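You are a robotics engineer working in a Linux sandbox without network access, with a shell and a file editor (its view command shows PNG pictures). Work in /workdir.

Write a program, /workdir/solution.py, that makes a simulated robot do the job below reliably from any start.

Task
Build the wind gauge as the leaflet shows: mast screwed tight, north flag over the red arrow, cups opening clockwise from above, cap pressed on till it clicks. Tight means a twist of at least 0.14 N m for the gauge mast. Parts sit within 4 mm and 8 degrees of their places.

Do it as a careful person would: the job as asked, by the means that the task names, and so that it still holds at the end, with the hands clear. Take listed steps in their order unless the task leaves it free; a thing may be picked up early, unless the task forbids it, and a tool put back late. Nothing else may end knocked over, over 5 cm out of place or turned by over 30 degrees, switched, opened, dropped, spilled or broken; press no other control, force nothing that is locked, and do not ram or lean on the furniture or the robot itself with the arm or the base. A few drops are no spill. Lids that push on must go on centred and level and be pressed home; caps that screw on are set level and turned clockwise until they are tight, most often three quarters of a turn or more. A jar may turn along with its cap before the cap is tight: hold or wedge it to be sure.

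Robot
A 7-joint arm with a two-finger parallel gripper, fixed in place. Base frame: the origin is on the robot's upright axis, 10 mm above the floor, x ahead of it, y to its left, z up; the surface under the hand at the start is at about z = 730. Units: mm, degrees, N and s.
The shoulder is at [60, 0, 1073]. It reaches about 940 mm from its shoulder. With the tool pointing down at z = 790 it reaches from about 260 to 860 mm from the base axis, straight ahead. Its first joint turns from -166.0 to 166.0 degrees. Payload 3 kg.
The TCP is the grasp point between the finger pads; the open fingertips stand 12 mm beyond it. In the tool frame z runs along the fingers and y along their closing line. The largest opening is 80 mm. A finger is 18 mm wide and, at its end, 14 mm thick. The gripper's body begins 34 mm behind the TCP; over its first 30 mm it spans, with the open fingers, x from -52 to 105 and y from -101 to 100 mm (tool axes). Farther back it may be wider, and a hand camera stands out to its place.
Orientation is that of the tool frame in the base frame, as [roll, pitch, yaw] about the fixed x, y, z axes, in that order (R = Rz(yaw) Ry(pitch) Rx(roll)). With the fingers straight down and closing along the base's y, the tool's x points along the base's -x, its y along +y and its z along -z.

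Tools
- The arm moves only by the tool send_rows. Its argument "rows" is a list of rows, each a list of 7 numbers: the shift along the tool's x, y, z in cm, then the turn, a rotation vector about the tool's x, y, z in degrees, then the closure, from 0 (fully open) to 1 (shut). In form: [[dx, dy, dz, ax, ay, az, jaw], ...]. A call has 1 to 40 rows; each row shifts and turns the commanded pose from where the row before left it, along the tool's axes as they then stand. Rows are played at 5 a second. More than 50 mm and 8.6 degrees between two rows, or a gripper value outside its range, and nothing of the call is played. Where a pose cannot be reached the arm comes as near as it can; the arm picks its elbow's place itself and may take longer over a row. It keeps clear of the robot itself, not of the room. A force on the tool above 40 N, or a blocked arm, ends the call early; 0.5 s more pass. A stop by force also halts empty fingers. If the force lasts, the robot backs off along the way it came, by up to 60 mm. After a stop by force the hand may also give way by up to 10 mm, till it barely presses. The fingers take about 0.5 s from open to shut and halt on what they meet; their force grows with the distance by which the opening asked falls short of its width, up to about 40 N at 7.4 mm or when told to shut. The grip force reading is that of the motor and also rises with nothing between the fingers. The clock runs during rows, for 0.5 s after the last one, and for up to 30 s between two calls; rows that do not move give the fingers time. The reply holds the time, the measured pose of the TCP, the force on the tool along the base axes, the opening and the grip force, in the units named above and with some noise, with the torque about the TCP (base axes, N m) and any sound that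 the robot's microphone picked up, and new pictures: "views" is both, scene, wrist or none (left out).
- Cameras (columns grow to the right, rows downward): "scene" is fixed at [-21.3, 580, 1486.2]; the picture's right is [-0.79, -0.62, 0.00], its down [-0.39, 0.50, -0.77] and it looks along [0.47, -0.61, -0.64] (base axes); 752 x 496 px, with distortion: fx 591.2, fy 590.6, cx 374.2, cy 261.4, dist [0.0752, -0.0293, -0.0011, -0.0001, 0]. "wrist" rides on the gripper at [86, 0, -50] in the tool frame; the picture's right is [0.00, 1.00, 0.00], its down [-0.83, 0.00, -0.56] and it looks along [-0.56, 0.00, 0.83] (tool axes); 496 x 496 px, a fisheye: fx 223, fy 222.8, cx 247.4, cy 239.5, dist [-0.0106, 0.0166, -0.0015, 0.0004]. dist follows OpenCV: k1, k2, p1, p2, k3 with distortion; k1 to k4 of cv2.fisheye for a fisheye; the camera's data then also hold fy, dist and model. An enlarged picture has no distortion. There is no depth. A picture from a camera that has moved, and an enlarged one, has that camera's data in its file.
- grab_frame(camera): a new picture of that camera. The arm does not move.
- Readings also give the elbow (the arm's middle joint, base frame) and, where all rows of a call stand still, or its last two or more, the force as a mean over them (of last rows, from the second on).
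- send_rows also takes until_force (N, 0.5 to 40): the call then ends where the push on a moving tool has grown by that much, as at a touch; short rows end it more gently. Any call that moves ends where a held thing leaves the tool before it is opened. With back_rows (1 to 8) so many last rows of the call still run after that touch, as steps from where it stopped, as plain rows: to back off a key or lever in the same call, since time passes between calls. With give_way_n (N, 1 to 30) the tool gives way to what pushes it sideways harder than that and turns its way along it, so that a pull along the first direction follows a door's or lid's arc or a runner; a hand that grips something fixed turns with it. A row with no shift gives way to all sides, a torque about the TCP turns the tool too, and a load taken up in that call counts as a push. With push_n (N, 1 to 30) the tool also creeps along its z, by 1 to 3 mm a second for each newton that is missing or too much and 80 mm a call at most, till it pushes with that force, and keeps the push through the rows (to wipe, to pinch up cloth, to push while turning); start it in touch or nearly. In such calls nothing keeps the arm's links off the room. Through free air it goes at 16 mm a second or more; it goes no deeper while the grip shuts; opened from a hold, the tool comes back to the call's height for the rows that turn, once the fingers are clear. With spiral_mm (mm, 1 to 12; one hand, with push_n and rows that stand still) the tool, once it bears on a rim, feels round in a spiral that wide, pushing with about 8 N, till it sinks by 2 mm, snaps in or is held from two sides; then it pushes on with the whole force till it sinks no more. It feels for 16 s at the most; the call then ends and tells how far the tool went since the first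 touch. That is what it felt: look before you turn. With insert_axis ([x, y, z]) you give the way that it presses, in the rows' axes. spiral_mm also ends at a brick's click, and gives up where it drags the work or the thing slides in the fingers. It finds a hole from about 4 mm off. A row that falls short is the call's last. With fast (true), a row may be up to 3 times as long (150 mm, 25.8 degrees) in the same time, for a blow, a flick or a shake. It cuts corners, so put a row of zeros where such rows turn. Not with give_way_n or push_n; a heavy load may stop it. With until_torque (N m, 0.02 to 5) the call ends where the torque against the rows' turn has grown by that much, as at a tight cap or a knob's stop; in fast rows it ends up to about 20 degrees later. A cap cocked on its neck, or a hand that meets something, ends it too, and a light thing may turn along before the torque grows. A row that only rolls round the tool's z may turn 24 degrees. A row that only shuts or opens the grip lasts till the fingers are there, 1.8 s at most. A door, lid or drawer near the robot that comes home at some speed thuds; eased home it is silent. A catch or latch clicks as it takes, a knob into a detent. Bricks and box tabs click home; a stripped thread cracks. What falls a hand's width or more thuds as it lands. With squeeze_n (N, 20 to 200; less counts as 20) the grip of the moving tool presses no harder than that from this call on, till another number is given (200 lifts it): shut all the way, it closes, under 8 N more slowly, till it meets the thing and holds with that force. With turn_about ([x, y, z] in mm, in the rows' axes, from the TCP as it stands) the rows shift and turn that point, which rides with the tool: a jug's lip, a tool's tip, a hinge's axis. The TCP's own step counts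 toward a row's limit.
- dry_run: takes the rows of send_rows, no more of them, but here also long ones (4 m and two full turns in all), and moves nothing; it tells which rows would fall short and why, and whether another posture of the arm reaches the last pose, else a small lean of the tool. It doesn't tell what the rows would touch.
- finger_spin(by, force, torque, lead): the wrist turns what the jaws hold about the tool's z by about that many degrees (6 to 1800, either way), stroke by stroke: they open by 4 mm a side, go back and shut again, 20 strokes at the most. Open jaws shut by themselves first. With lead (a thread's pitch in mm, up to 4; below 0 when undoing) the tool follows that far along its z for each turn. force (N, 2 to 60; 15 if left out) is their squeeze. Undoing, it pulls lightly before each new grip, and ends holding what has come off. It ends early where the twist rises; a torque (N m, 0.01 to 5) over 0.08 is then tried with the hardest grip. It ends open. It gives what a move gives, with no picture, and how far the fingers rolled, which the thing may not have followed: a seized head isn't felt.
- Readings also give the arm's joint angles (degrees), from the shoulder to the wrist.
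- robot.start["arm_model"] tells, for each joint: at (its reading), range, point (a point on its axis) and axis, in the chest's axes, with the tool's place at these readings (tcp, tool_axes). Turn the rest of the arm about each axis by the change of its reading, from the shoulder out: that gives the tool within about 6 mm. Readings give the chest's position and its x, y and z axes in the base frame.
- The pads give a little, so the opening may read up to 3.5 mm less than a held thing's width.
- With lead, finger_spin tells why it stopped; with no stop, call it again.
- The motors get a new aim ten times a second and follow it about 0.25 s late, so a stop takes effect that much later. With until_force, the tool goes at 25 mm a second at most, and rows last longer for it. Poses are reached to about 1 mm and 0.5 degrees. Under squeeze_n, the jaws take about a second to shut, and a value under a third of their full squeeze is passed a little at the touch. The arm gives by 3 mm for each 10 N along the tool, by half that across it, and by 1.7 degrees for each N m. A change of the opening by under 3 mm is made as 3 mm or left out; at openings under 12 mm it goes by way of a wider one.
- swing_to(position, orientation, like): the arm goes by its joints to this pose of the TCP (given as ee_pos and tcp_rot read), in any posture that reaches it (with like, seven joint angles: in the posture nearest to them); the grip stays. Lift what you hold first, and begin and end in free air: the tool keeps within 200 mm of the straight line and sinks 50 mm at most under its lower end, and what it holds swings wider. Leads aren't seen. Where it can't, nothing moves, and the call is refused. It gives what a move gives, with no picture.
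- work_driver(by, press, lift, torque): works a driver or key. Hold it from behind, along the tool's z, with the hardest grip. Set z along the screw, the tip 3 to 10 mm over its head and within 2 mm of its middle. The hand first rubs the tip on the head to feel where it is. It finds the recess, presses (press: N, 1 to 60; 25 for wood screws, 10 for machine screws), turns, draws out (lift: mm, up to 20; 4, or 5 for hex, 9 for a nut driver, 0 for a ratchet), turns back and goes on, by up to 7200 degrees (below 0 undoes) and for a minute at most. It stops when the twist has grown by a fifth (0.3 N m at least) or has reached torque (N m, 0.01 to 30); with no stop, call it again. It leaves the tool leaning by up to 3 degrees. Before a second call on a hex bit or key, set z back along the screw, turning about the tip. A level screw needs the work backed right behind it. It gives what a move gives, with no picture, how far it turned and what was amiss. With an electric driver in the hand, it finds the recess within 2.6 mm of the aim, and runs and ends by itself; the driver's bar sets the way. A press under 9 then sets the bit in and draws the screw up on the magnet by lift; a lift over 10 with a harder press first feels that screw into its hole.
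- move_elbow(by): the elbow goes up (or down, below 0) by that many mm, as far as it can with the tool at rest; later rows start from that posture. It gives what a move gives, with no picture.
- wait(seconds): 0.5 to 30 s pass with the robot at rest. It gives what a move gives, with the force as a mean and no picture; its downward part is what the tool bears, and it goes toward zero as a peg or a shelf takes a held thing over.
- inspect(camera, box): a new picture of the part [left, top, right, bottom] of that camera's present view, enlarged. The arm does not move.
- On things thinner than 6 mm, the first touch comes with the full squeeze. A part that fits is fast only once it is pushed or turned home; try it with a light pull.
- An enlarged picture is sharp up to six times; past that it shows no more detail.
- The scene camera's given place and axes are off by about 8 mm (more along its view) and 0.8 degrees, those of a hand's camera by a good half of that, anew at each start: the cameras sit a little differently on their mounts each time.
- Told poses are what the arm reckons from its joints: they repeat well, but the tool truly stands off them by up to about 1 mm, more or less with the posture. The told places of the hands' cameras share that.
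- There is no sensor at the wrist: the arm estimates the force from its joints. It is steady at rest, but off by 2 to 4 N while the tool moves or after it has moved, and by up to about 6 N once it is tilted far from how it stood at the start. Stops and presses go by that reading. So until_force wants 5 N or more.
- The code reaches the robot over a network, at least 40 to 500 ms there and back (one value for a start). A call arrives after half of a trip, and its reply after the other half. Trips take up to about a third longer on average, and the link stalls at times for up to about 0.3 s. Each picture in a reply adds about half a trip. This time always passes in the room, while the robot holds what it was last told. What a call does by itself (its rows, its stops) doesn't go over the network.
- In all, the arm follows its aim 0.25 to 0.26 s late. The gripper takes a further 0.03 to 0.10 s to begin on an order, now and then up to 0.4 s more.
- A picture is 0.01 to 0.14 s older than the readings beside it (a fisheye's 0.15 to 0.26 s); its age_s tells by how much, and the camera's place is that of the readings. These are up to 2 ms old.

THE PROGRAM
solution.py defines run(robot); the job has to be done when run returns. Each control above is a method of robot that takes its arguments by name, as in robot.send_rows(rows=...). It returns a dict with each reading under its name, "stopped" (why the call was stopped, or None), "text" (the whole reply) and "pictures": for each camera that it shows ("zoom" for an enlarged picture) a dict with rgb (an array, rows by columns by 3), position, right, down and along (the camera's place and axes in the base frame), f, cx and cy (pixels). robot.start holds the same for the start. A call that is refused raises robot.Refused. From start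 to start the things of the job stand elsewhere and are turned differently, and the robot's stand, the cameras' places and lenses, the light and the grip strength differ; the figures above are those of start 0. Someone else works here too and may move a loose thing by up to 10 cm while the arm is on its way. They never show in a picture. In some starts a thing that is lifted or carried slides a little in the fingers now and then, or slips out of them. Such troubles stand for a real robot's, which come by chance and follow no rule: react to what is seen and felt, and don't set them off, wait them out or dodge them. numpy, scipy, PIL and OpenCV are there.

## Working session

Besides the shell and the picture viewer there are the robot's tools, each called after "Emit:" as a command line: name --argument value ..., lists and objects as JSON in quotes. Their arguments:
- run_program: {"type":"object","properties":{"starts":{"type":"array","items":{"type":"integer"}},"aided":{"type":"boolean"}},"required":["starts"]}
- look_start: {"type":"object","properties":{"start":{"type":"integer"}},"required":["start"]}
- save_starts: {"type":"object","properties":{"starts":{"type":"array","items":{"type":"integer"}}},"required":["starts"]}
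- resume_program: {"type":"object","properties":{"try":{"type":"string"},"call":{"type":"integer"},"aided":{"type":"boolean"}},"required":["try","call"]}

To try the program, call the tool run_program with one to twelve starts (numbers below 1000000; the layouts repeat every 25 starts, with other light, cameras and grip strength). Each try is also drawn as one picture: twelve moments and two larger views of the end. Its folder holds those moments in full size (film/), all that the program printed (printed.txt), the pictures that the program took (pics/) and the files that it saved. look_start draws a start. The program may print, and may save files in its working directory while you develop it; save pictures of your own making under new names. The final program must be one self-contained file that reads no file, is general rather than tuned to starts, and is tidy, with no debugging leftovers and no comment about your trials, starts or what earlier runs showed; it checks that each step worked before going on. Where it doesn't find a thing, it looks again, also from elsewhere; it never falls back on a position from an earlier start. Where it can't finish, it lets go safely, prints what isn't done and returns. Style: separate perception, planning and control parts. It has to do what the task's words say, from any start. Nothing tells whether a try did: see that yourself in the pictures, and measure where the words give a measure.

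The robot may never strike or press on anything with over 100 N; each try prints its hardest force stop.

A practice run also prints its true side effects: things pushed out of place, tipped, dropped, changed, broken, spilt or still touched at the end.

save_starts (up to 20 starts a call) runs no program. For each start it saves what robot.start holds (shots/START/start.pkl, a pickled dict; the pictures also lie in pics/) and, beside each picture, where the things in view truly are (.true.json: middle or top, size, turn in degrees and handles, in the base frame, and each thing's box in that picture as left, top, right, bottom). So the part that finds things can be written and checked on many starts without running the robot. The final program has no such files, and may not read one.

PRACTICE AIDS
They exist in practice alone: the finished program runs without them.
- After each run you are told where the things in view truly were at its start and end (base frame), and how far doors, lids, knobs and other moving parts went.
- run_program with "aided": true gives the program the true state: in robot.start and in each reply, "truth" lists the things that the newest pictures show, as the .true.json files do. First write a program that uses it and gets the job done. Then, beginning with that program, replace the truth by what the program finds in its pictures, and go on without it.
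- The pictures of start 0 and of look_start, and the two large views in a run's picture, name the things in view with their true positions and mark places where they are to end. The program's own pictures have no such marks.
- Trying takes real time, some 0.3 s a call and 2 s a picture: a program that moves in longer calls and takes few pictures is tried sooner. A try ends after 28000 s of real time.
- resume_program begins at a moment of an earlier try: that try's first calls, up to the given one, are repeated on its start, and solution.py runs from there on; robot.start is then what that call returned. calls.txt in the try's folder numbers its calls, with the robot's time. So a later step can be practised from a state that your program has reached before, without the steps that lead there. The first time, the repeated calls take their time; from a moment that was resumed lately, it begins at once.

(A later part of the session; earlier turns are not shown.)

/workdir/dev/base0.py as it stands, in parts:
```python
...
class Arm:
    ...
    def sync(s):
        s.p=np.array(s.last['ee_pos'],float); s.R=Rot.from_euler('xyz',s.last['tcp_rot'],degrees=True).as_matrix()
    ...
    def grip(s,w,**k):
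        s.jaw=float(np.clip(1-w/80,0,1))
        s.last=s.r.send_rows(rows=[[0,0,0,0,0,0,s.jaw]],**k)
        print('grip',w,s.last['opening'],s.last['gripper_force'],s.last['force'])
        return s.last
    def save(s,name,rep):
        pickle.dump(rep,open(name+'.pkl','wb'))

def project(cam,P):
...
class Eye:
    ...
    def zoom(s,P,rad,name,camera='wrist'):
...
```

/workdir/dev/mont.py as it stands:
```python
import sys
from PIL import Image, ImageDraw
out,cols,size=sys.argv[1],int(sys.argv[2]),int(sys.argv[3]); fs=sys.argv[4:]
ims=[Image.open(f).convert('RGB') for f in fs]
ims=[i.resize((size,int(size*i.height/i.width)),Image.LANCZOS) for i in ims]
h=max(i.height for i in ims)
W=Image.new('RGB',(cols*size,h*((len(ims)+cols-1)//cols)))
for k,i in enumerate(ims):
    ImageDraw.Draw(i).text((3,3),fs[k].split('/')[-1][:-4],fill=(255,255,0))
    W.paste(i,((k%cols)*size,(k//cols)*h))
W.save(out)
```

View /workdir/pics/a.png

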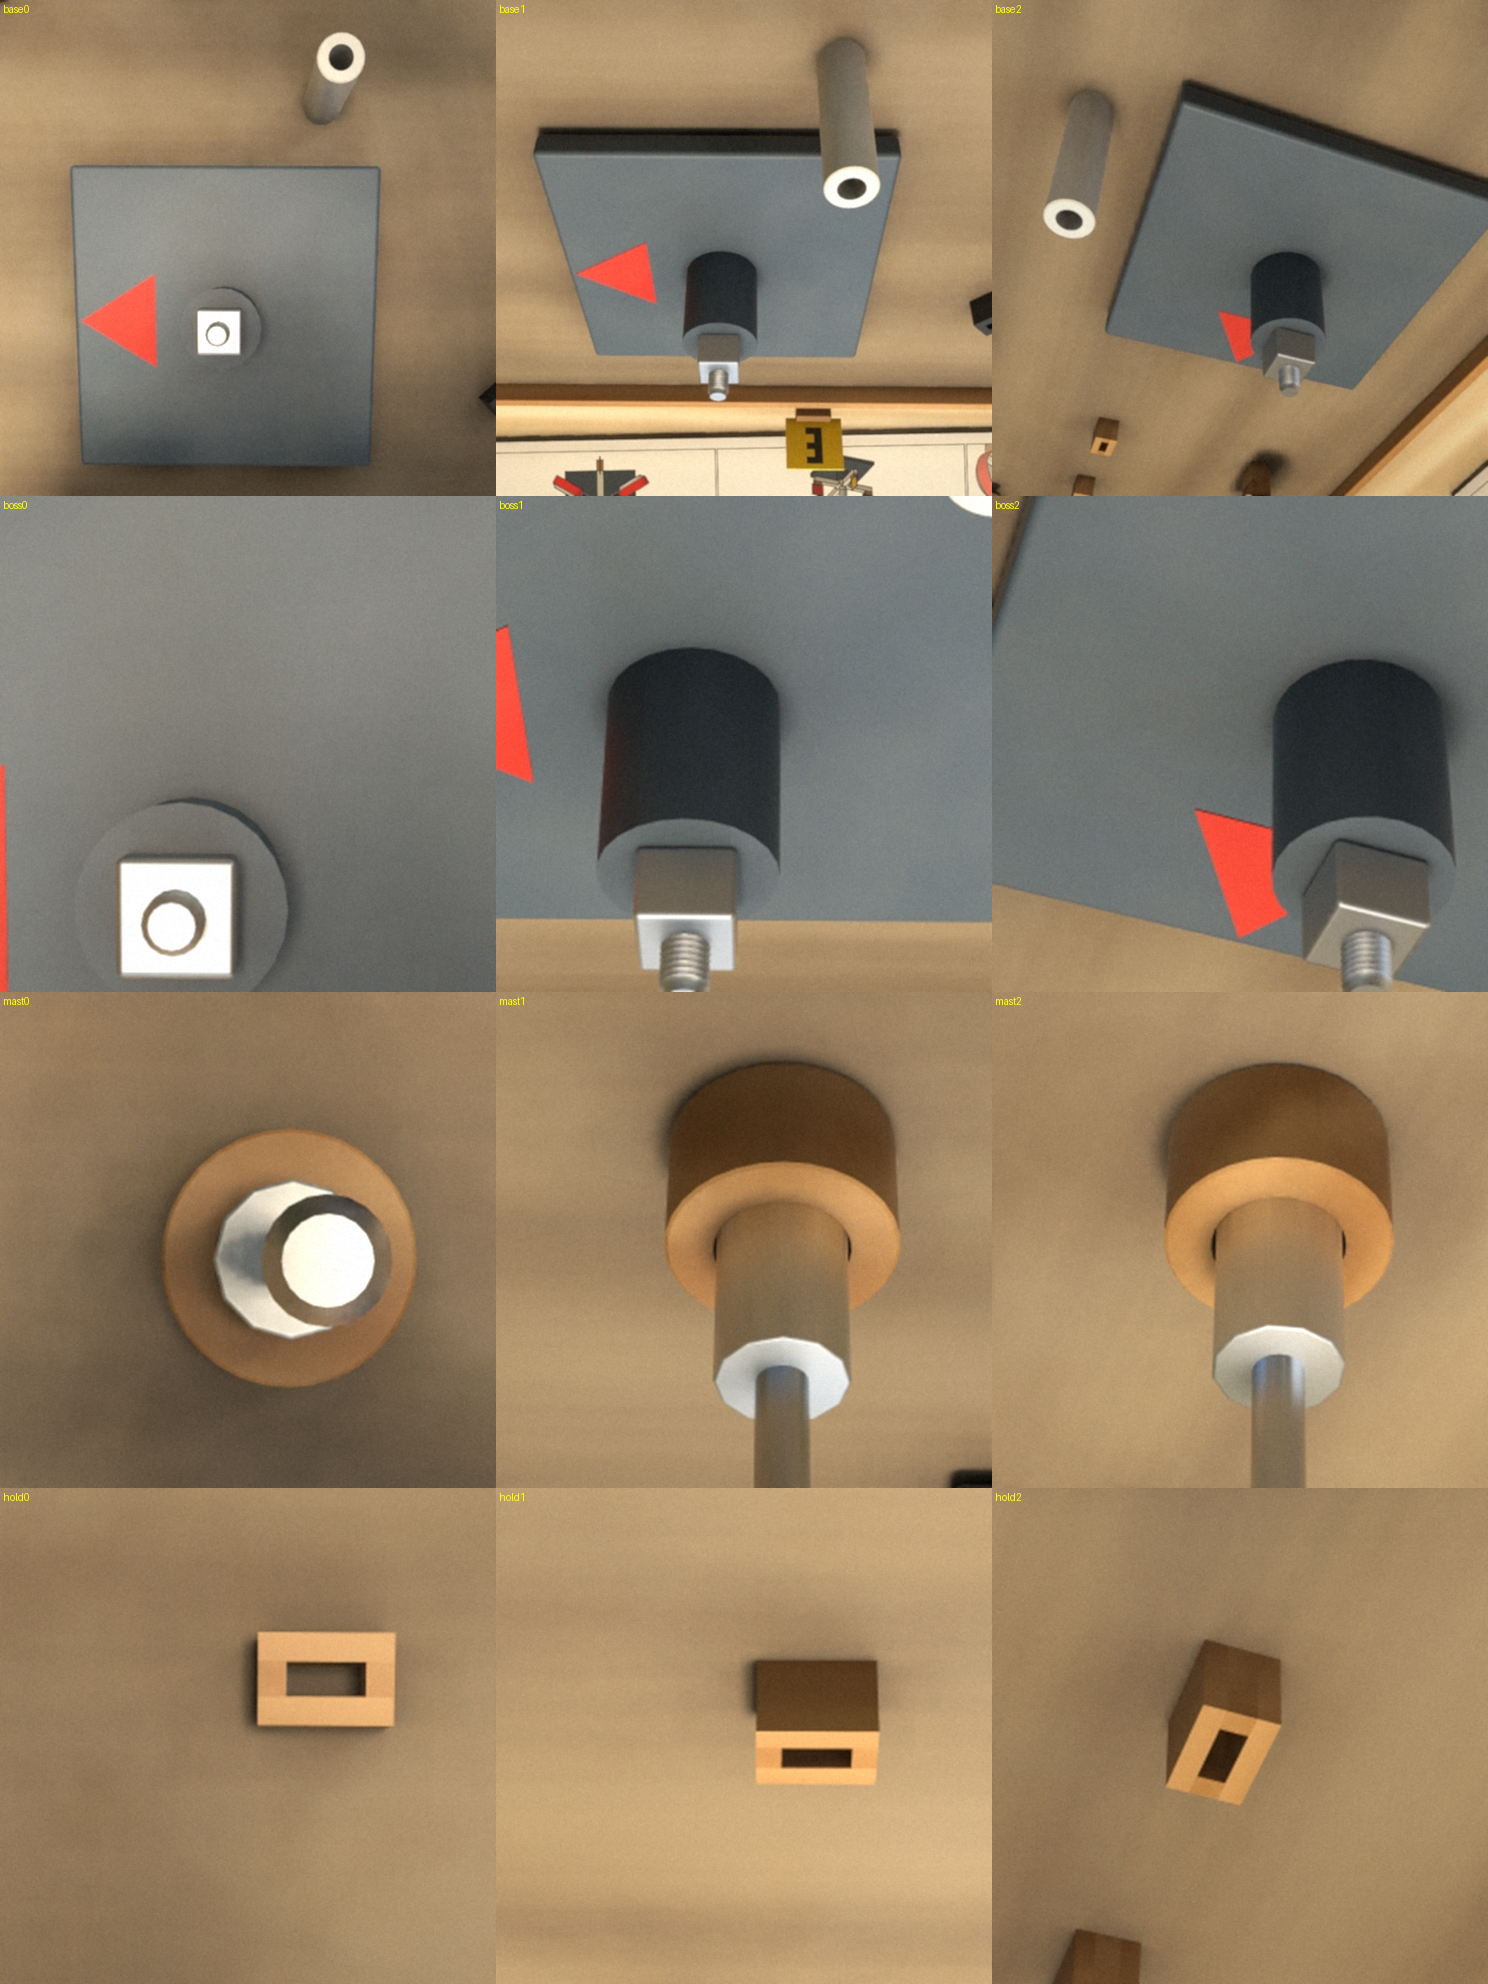

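View /workdir/pics/b.png

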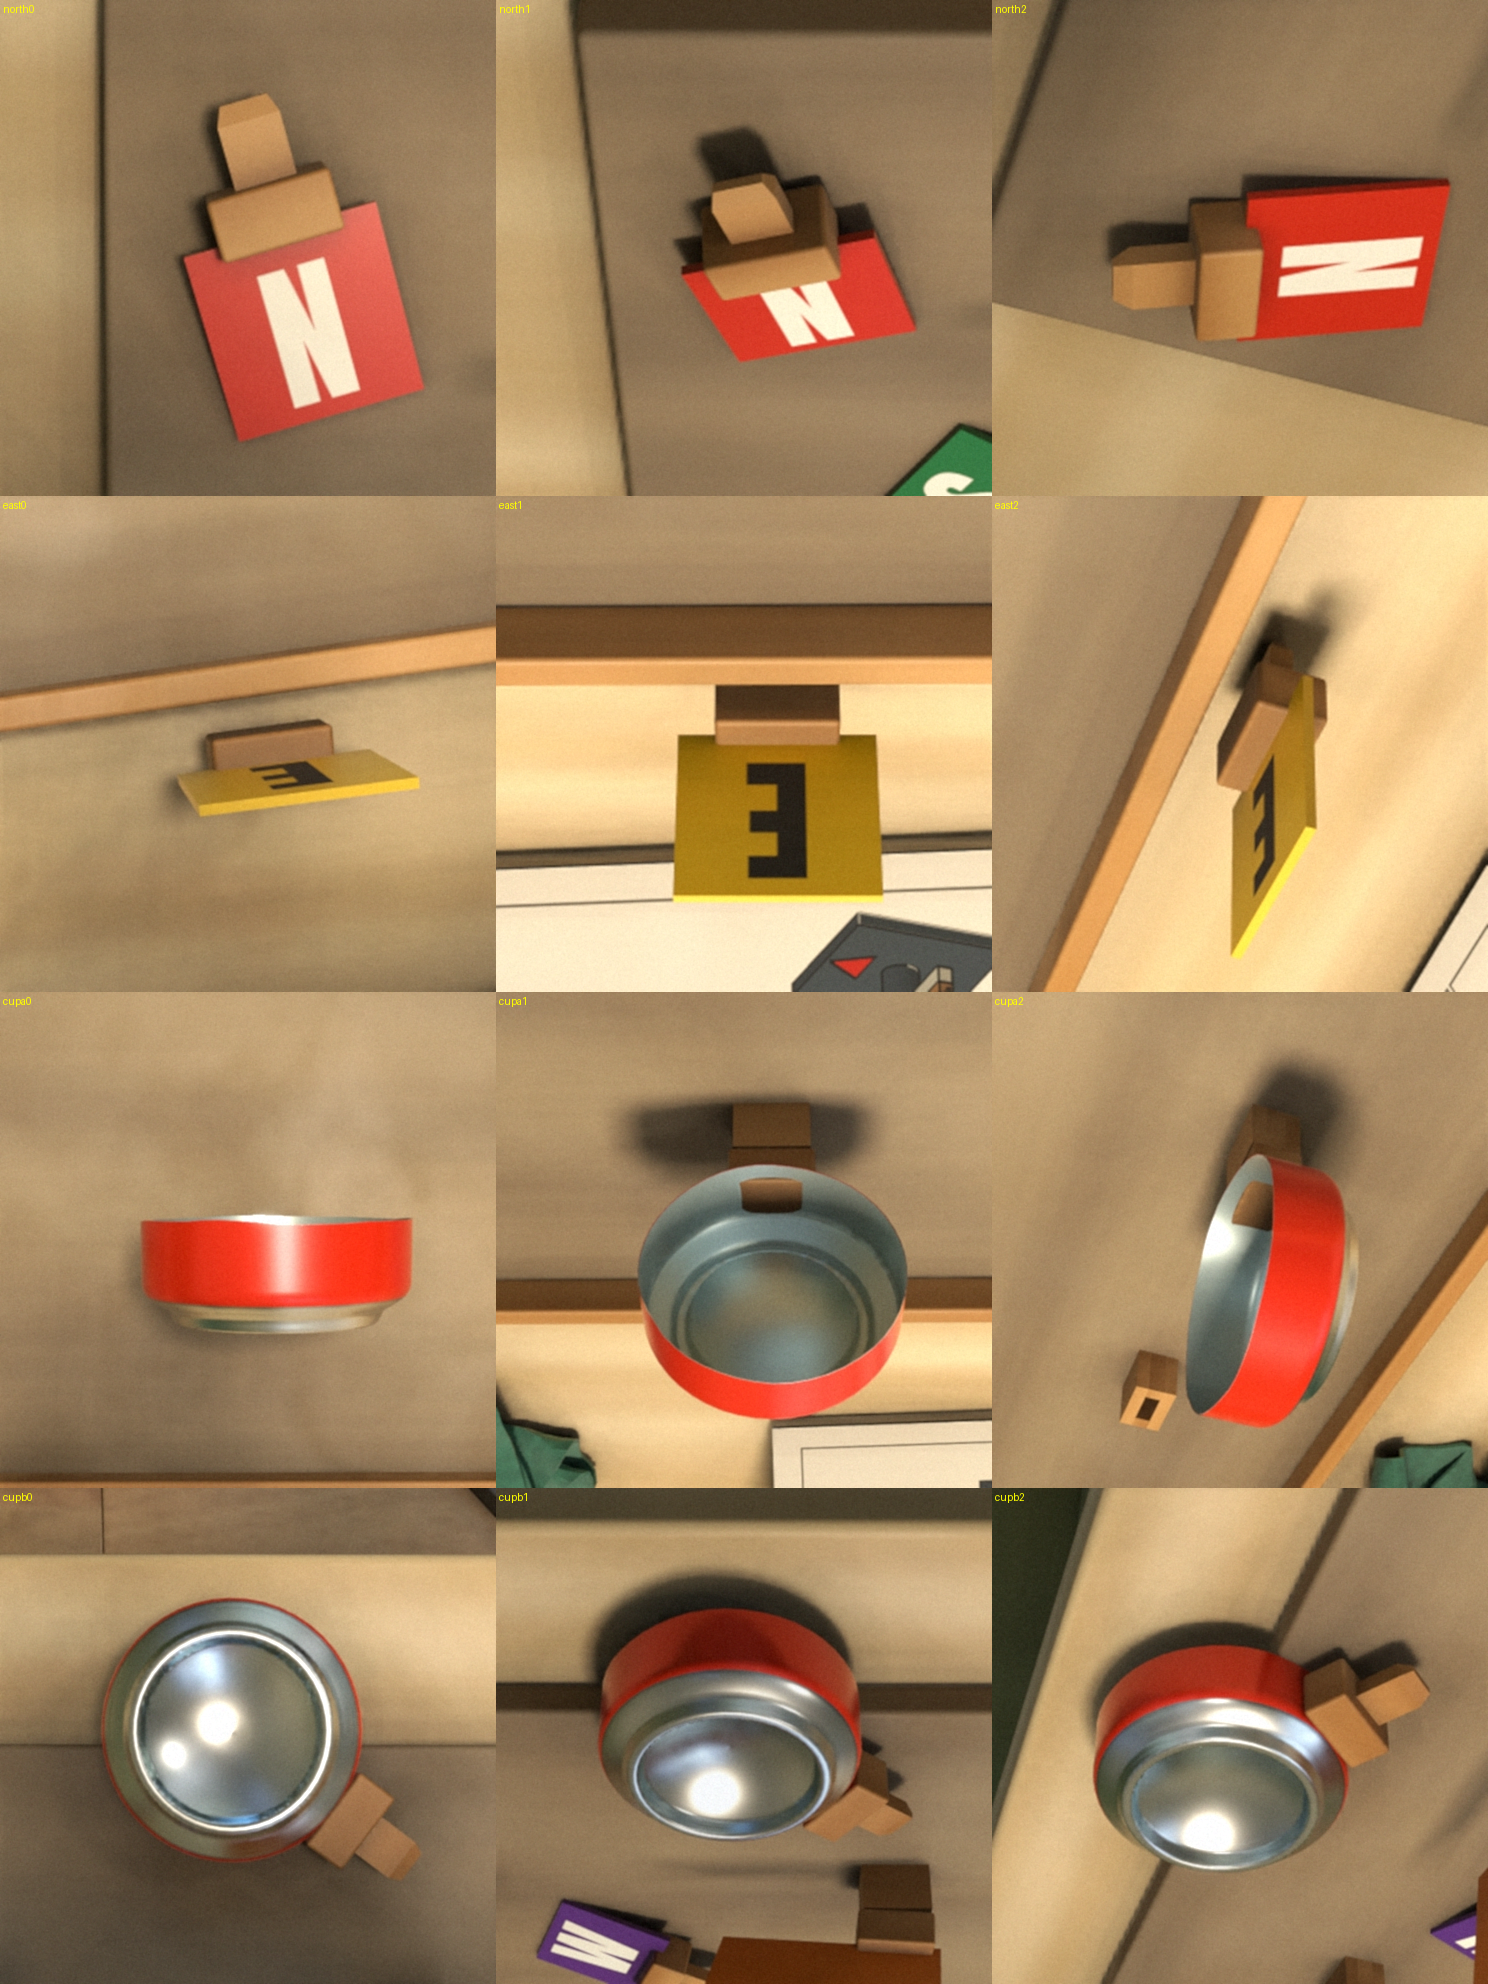

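View /workdir/pics/c.png

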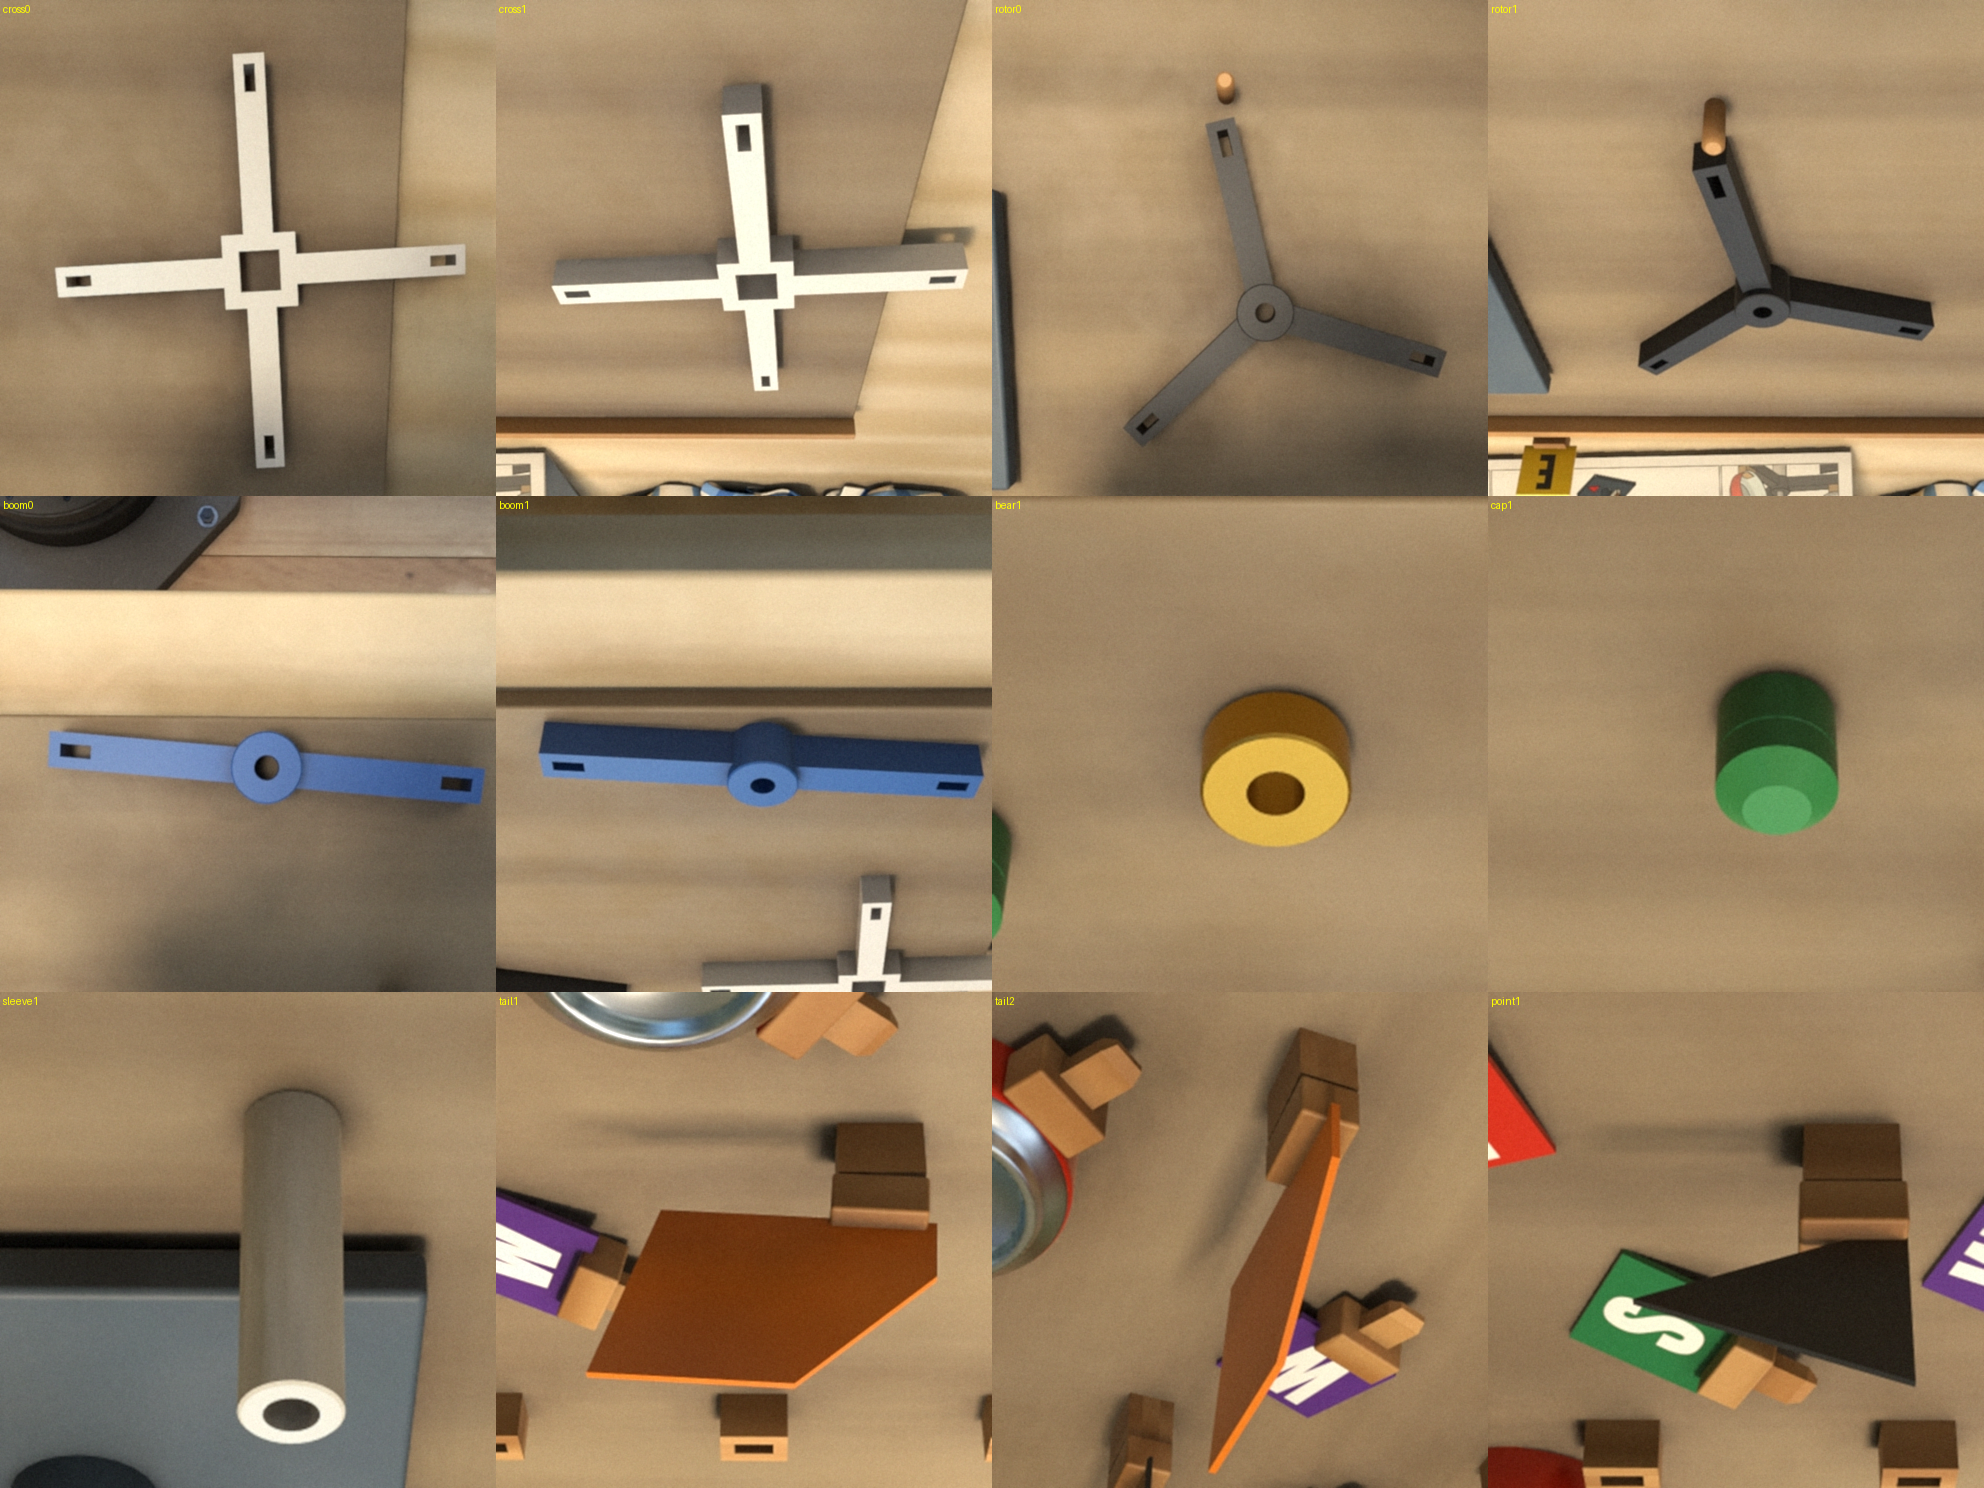

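```bash
cd /workdir && cat > dev/lay.py <<'EOF'
import json,pickle,sys
sys.path.insert(0,'/workdir/dev')
from base0 import *
def things(s):
    seen={}
    for c in ['scene','wrist']:
        for t in json.load(open(f'/workdir/shots/{s}/pics/000_{c}.true.json'))['things']:
            seen[(t['name'],tuple(t['centre']))]=t
    return [seen[k] for k in sorted(seen)]
if __name__=='__main__':
    ims=[];pts=[]
    for s in range(25):
        T=things(s);m=[t for t in T if t['name']=='gauge mast'][0]
        o=np.array([*m['centre'][:2],m['foot_top_z'][0]]);R=Rot.from_euler('z',m['yaw'],degrees=True).as_matrix()
        odd=[]
        for t in T:
            q=R.T@(t['centre']-o);r=np.hypot(t['centre'][0]-60,t['centre'][1]);pts.append((t['name'],q))
            norm={'flag':(100,5.5),'cup':(90,11)}.get(t['name'].split()[-1])
            if (norm and (t['tilt']!=norm[0] or abs(q[2]-norm[1])>1.5)) or (not norm and (t['tilt']>4 or abs(t['foot_top_z'][0]-o[2])>2)) or r>790:
                odd.append('%s(%d,%d,%d t%d r%d)'%(t['name'][:6],*q,t['tilt'],r))
        d=pickle.load(open(f'/workdir/shots/{s}/start.pkl','rb'));c=d['pictures']['scene']
        print(s,len(T),'yaw',m['yaw'],'sh',np.round(R.T@([60,0,1073]-o)),'ee',np.round(R.T@(d['ee_pos']-o)),' '.join(odd))
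        U,V=np.meshgrid(np.arange(-800,700),np.arange(700,-200,-1))
        uv=project(c,o+np.c_[U.ravel(),V.ravel(),0*U.ravel()]@R.T).reshape(*U.shape,2).astype('f4')
        ims.append(cv2.remap(c['rgb'],uv[...,0],uv[...,1],cv2.INTER_LINEAR))
    im=np.median(ims,0).astype('u1').copy()
    for n,q in pts: cv2.circle(im,(int(q[0]+800),int(700-q[1])),2,(255,0,0) if 'cup' in n else (0,255,0) if 'flag' in n else (0,255,255),-1)
    cv2.imwrite('/workdir/pics/a.png',im[...,::-1])
EOF
python3 dev/lay.py
cat dev/base0.py > solution.py; cat >> solution.py <<'EOF'
def run(robot):
    a=Arm(robot);e=Eye(a)
    c=e.sc
    P=c['position']+c['along']*700
    print(P)
    def pose(xdir):
        z=np.array(c['down']);z/=np.linalg.norm(z);x=xdir-z*(xdir@z);x/=np.linalg.norm(x)
        return np.c_[x,np.cross(z,x),z]
    for w in (80,40,12,0):
        a.grip(w); a.sync()
        z=e.zoom(a.p,w/2+25,'fing%d'%w); z['opening']=a.last['opening']; a.save('fing%d'%w,z)
    a.grip(40)
    for k,xd in enumerate([-c['along'],c['right'],c['along'],-c['right']]):
        R=pose(np.array(xd))
        try: a.last=robot.swing_to(position=list(P),orientation=list(Rot.from_matrix(R).as_euler('xyz',degrees=True)))
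        except robot.Refused as ex: print(ex); continue
        a.sync();print(a.last['text'])
        for n,(d,r) in dict(a=(90,130),b=(20,55)).items():
            z=e.zoom(a.p-a.R[:,2]*d,r,'hand%d%s'%(k,n),'scene');z['q']=a.last['joint angles'];a.save('hand%d%s'%(k,n),z)
        z=robot.grab_frame(camera='scene')['pictures']['scene'];z['q']=a.last['joint angles'];a.save('arm%d'%k,z)
EOF
```

```text
0 16 yaw -85.0 sh [-241. -373.  334.] ee [-171.   69.  250.] east f(-81,259,10 t69 r652) west f(183,260,26 t9 r762) wind c(283,284,15 t108 r841)
1 16 yaw -48.0 sh [ -50. -462.  318.] ee [-348. -104.  351.] 
2 16 yaw -39.0 sh [ -97. -513.  328.] ee [-261.  -55.  244.] north (318,258,10 t70 r875) wind c(370,87,2 t90 r760)
3 16 yaw -48.0 sh [ -21. -536.  328.] ee [ -39. -101.  277.] compas(-479,165,6 t0 r837) east f(11,311,-3 t100 r847) wind c(301,226,14 t90 r827)
4 16 yaw -90.0 sh [ -62. -413.  330.] ee [128. -25. 352.] compas(-542,169,7 t7 r754)
5 16 yaw -42.0 sh [-161. -428.  331.] ee [-116.   84.  244.] wind c(47,253,20 t93 r712) wind c(289,240,14 t93 r805)
6 16 yaw -45.0 sh [-103. -482.  318.] ee [-377.  -65.  333.] north (332,86,4 t112 r715) spacer(-226,298,20 t0 r789)
7 16 yaw -51.0 sh [-134. -501.  317.] ee [ -8. -27. 296.] north (333,261,26 t9 r894) south (138,-49,5 t107 r527) wind c(79,298,8 t100 r827) wind c(333,197,11 t90 r841)
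8 16 yaw -45.0 sh [ -46. -438.  324.] ee [-255.  -12.  294.] east f(-55,255,27 t0 r693) spacer(-142,301,20 t0 r745) west f(333,94,4 t115 r652) wind c(390,62,2 t90 r663)
9 16 yaw -84.0 sh [-207. -423.  318.] ee [-268.    0.  292.] west f(327,52,5 t102 r714) wind c(359,98,7 t81 r770)
10 16 yaw -48.0 sh [-108. -375.  317.] ee [ 69. -31. 345.] north (317,95,4 t96 r634) wind c(325,-50,9 t102 r541)
11 16 yaw -44.0 sh [-134. -420.  320.] ee [-11.  -6. 315.] east f(-148,281,18 t0 r701) wind c(79,206,42 t2 r661)
12 16 yaw -41.0 sh [-121. -530.  326.] ee [-316. -179.  330.] 
13 16 yaw -43.0 sh [ -63. -414.  316.] ee [ 198. -159.  350.] north (304,316,-1 t80 r817)
14 16 yaw -38.0 sh [-200. -451.  321.] ee [  65. -116.  270.] east f(43,311,-3 t100 r800) north (345,107,4 t113 r780) wind c(217,234,15 t95 r802) wind c(309,278,18 t115 r890)
15 16 yaw -39.0 sh [ -94. -516.  321.] ee [-402. -201.  332.] compas(-542,180,7 t8 r828) wind c(292,-64,10 t100 r594)
16 16 yaw -42.0 sh [ -90. -446.  317.] ee [ 80. -41. 302.] 
17 16 yaw -41.0 sh [-135. -579.  316.] ee [-392. -293.  296.] compas(-444,167,6 t0 r807) east f(19,296,-1 t85 r888) wind c(289,172,10 t90 r863)
18 16 yaw -41.0 sh [-119. -409.  324.] ee [ 20.  12. 253.] 
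19 16 yaw -41.0 sh [ -43. -437.  322.] ee [-172.  -34.  250.] south (347,241,16 t0 r783)
20 16 yaw -49.0 sh [ -68. -536.  320.] ee [ 110. -272.  338.] compas(-543,171,7 t6 r852) west f(247,226,6 t100 r824) wind c(81,231,13 t93 r781)
21 16 yaw -52.0 sh [ -35. -409.  328.] ee [160. -32. 278.] east f(-108,255,10 t71 r668) wind c(71,239,14 t80 r657) wind c(371,93,2 t90 r646)
22 16 yaw -47.0 sh [-209. -460.  316.] ee [ 164. -251.  268.] compas(-543,178,7 t7 r720) north (353,22,17 t0 r741) wind c(130,222,13 t85 r762)
23 16 yaw -46.0 sh [-191. -459.  325.] ee [-114.  -77.  302.] wind c(368,222,2 t90 r881)
24 16 yaw -48.0 sh [-127. -429.  329.] ee [-305.   54.  269.] wind c(240,278,25 t69 r797)
```

Emit:
run_program --starts '[0]' --aided true

```text
start 0: the program ran to its end; ended at 21 s after 25 calls; force stops 0; side effects: none; picture: runs/005_start0/film.png
truly, at the start (base frame, mm): compass cross middle [588.0, 295.0, 746.0], turned -108.0 degrees; north flag middle [653.0, -422.0, 745.0], turned -90.0 degrees; east flag middle [704.0, -104.0, 750.0], turned -85.0 degrees; south flag middle [537.0, -363.0, 745.0], turned -87.0 degrees; west flag middle [728.0, -368.0, 766.0], turned -110.0 degrees; brass bearing middle [497.0, 101.0, 744.0], turned -166.0 degrees; vane boom middle [395.0, 215.0, 748.0], turned -27.0 degrees; spacer sleeve middle [503.0, -13.0, 768.0], turned -120.0 degrees; three-armed rotor middle [618.0, 81.0, 748.0], turned -85.0 degrees; vane tail middle [469.0, -340.0, 771.0], turned -85.0 degrees; vane pointer middle [478.0, -452.0, 768.0], turned -85.0 degrees; wind cup middle [689.0, -247.0, 750.0], turned -176.0 degrees; wind cup middle [520.0, -483.0, 750.0], turned -73.0 degrees; wind cup middle [761.0, -466.0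, 755.0], turned -81.0 degrees; gauge mast middle [453.0, -208.0, 822.0], turned -85.0 degrees; mast cap middle [396.0, 73.0, 749.0], turned -127.0 degrees
truly, at the end (base frame, mm): compass cross middle [588.0, 295.0, 746.0], turned -108.0 degrees; north flag middle [653.0, -422.0, 745.0], turned -90.0 degrees; east flag middle [704.0, -104.0, 750.0], turned -85.0 degrees; south flag middle [537.0, -363.0, 745.0], turned -87.0 degrees; brass bearing middle [497.0, 101.0, 744.0], turned -166.0 degrees; vane boom middle [395.0, 215.0, 748.0], turned -27.0 degrees; spacer sleeve middle [503.0, -13.0, 768.0], turned -120.0 degrees; three-armed rotor middle [618.0, 81.0, 748.0], turned -85.0 degrees; vane tail middle [469.0, -340.0, 771.0], turned -85.0 degrees; vane pointer middle [478.0, -452.0, 768.0], turned -85.0 degrees; wind cup middle [689.0, -247.0, 750.0], turned -176.0 degrees; wind cup middle [520.0, -483.0, 750.0], turned -73.0 degrees; gauge mast middle [453.0, -208.0, 822.0], turned -85.0 degrees; mast cap middle [396.0, 73.0, 749.0], turned -127.0 degrees
[ 311.06  156.36 1038.9 ]
grip 80 80.1 0.1 [0.0, 0.0, 0.1]
grip 40 40.0 0.1 [0.0, 0.0, 0.0]
grip 12 12.1 0.0 [0.0, 0.0, -0.1]
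grip 0 0.0 31.2 [0.1, 0.1, -0.1]
grip 40 40.0 0.1 [0.0, 0.1, 0.0]
t: 8.5
ee_pos: [311.1, 156.1, 1038.8]
tcp_rot: [179.7, -39.5, 128.4]
force: [0.7, -0.6, 2.2]
torque: [-0.06, -0.23, -0.03]
opening: 40.0
gripper_force: 0.0
joint angles: [-10.0, -35.6, 18.9, 156.7, 42.4, 86.2, 40.9]
elbow: [-54.1, 47.1, 1375.0]
chest position: [-0.0, 0.0, 1072.9]
chest axes: [[1.0, 0.0001, 0.0], [-0.0001, 1.0, 0.0], [0.0, 0.0, 1.0]]
t: 12.2
ee_pos: [311.5, 156.4, 1039.0]
tcp_rot: [140.4, 0.1, -141.9]
force: [-1.4, -0.5, 3.0]
torque: [-0.14, -0.41, 0.0]
opening: 40.0
gripper_force: 0.0
joint angles: [37.4, -37.8, -25.6, 159.2, 22.9, 71.7, -29.9]
elbow: [-26.1, -110.0, 1367.9]
chest position: [0.1, 0.0, 1072.9]
chest axes: [[1.0, 0.0, -0.0001], [0.0, 1.0, 0.0], [0.0001, 0.0, 1.0]]
t: 15.4
ee_pos: [310.9, 156.2, 1038.8]
tcp_rot: [180.0, 39.7, -51.8]
force: [-0.7, -0.2, 2.2]
torque: [0.03, -0.4, 0.15]
opening: 40.0
gripper_force: 0.1
joint angles: [77.1, -72.9, -65.1, 159.3, -21.8, 71.4, -79.3]
elbow: [67.9, -301.1, 1199.0]
chest position: [0.1, 0.0, 1072.9]
chest axes: [[1.0, 0.0001, 0.0], [-0.0001, 1.0, 0.0], [0.0, 0.0, 1.0]]
t: 19.5
ee_pos: [311.0, 156.6, 1039.0]
tcp_rot: [-140.2, 0.0, 38.2]
force: [-1.2, -0.3, 1.3]
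torque: [-0.13, -0.38, -0.05]
opening: 40.0
gripper_force: 0.1
joint angles: [77.5, -73.5, -65.4, 159.2, -22.3, 71.5, -168.8]
elbow: [70.0, -303.0, 1196.0]
chest position: [-0.0, 0.0, 1072.9]
chest axes: [[1.0, 0.0, 0.0], [0.0, 1.0, 0.0], [0.0, 0.0, 1.0]]
```

View /workdir/pics/a.png

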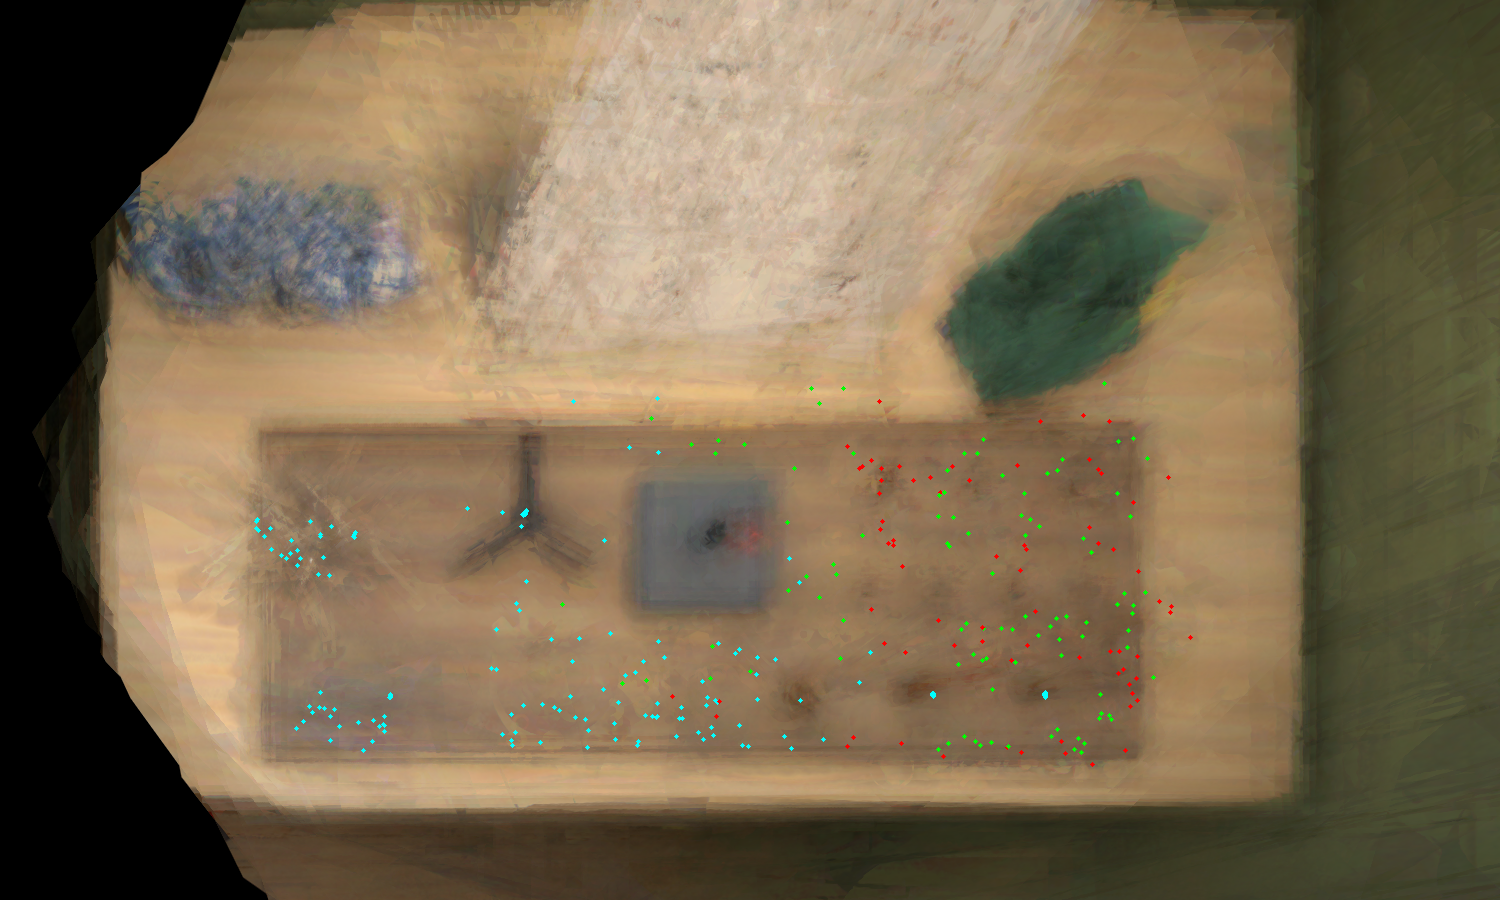

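```bash
cd /workdir/runs/005_start0; cat > /tmp/g.py <<'EOF'
import sys;sys.path.insert(0,'/workdir/dev')
from base0 import *
for k in (0,1,2,3):
  for n,st in (('a',20),('b',10)):
    z=pickle.load(open(f'hand{k}{n}.pkl','rb'));im=z['rgb'][...,::-1].copy()
    R=Rot.from_euler('xyz',z['rot'],degrees=True).as_matrix();p=np.array(z['tcp'])
    ax=1 if k%2==0 else 0
    for a in range(-140,141,st):
        for b in range(-260,41,st):
            u=project(z,p+R[:,ax]*a+R[:,2]*b)[0].round().astype(int)
            cv2.circle(im,tuple(u),2 if a==0 or b==0 else 1,(0,0,255) if a%100==0 or b%100==0 else (255,200,0),-1)
    cv2.imwrite(f'g{k}{n}.png',im)
EOF
python3 /tmp/g.py; python3 ../../dev/mont.py ../../pics/a.png 2 752 g0a.png g1a.png g2a.png g3a.png g2b.png g1b.png;  python3 ../../dev/mont.py ../../pics/b.png 4 496 fing*.png
```

```text
(no output)
```

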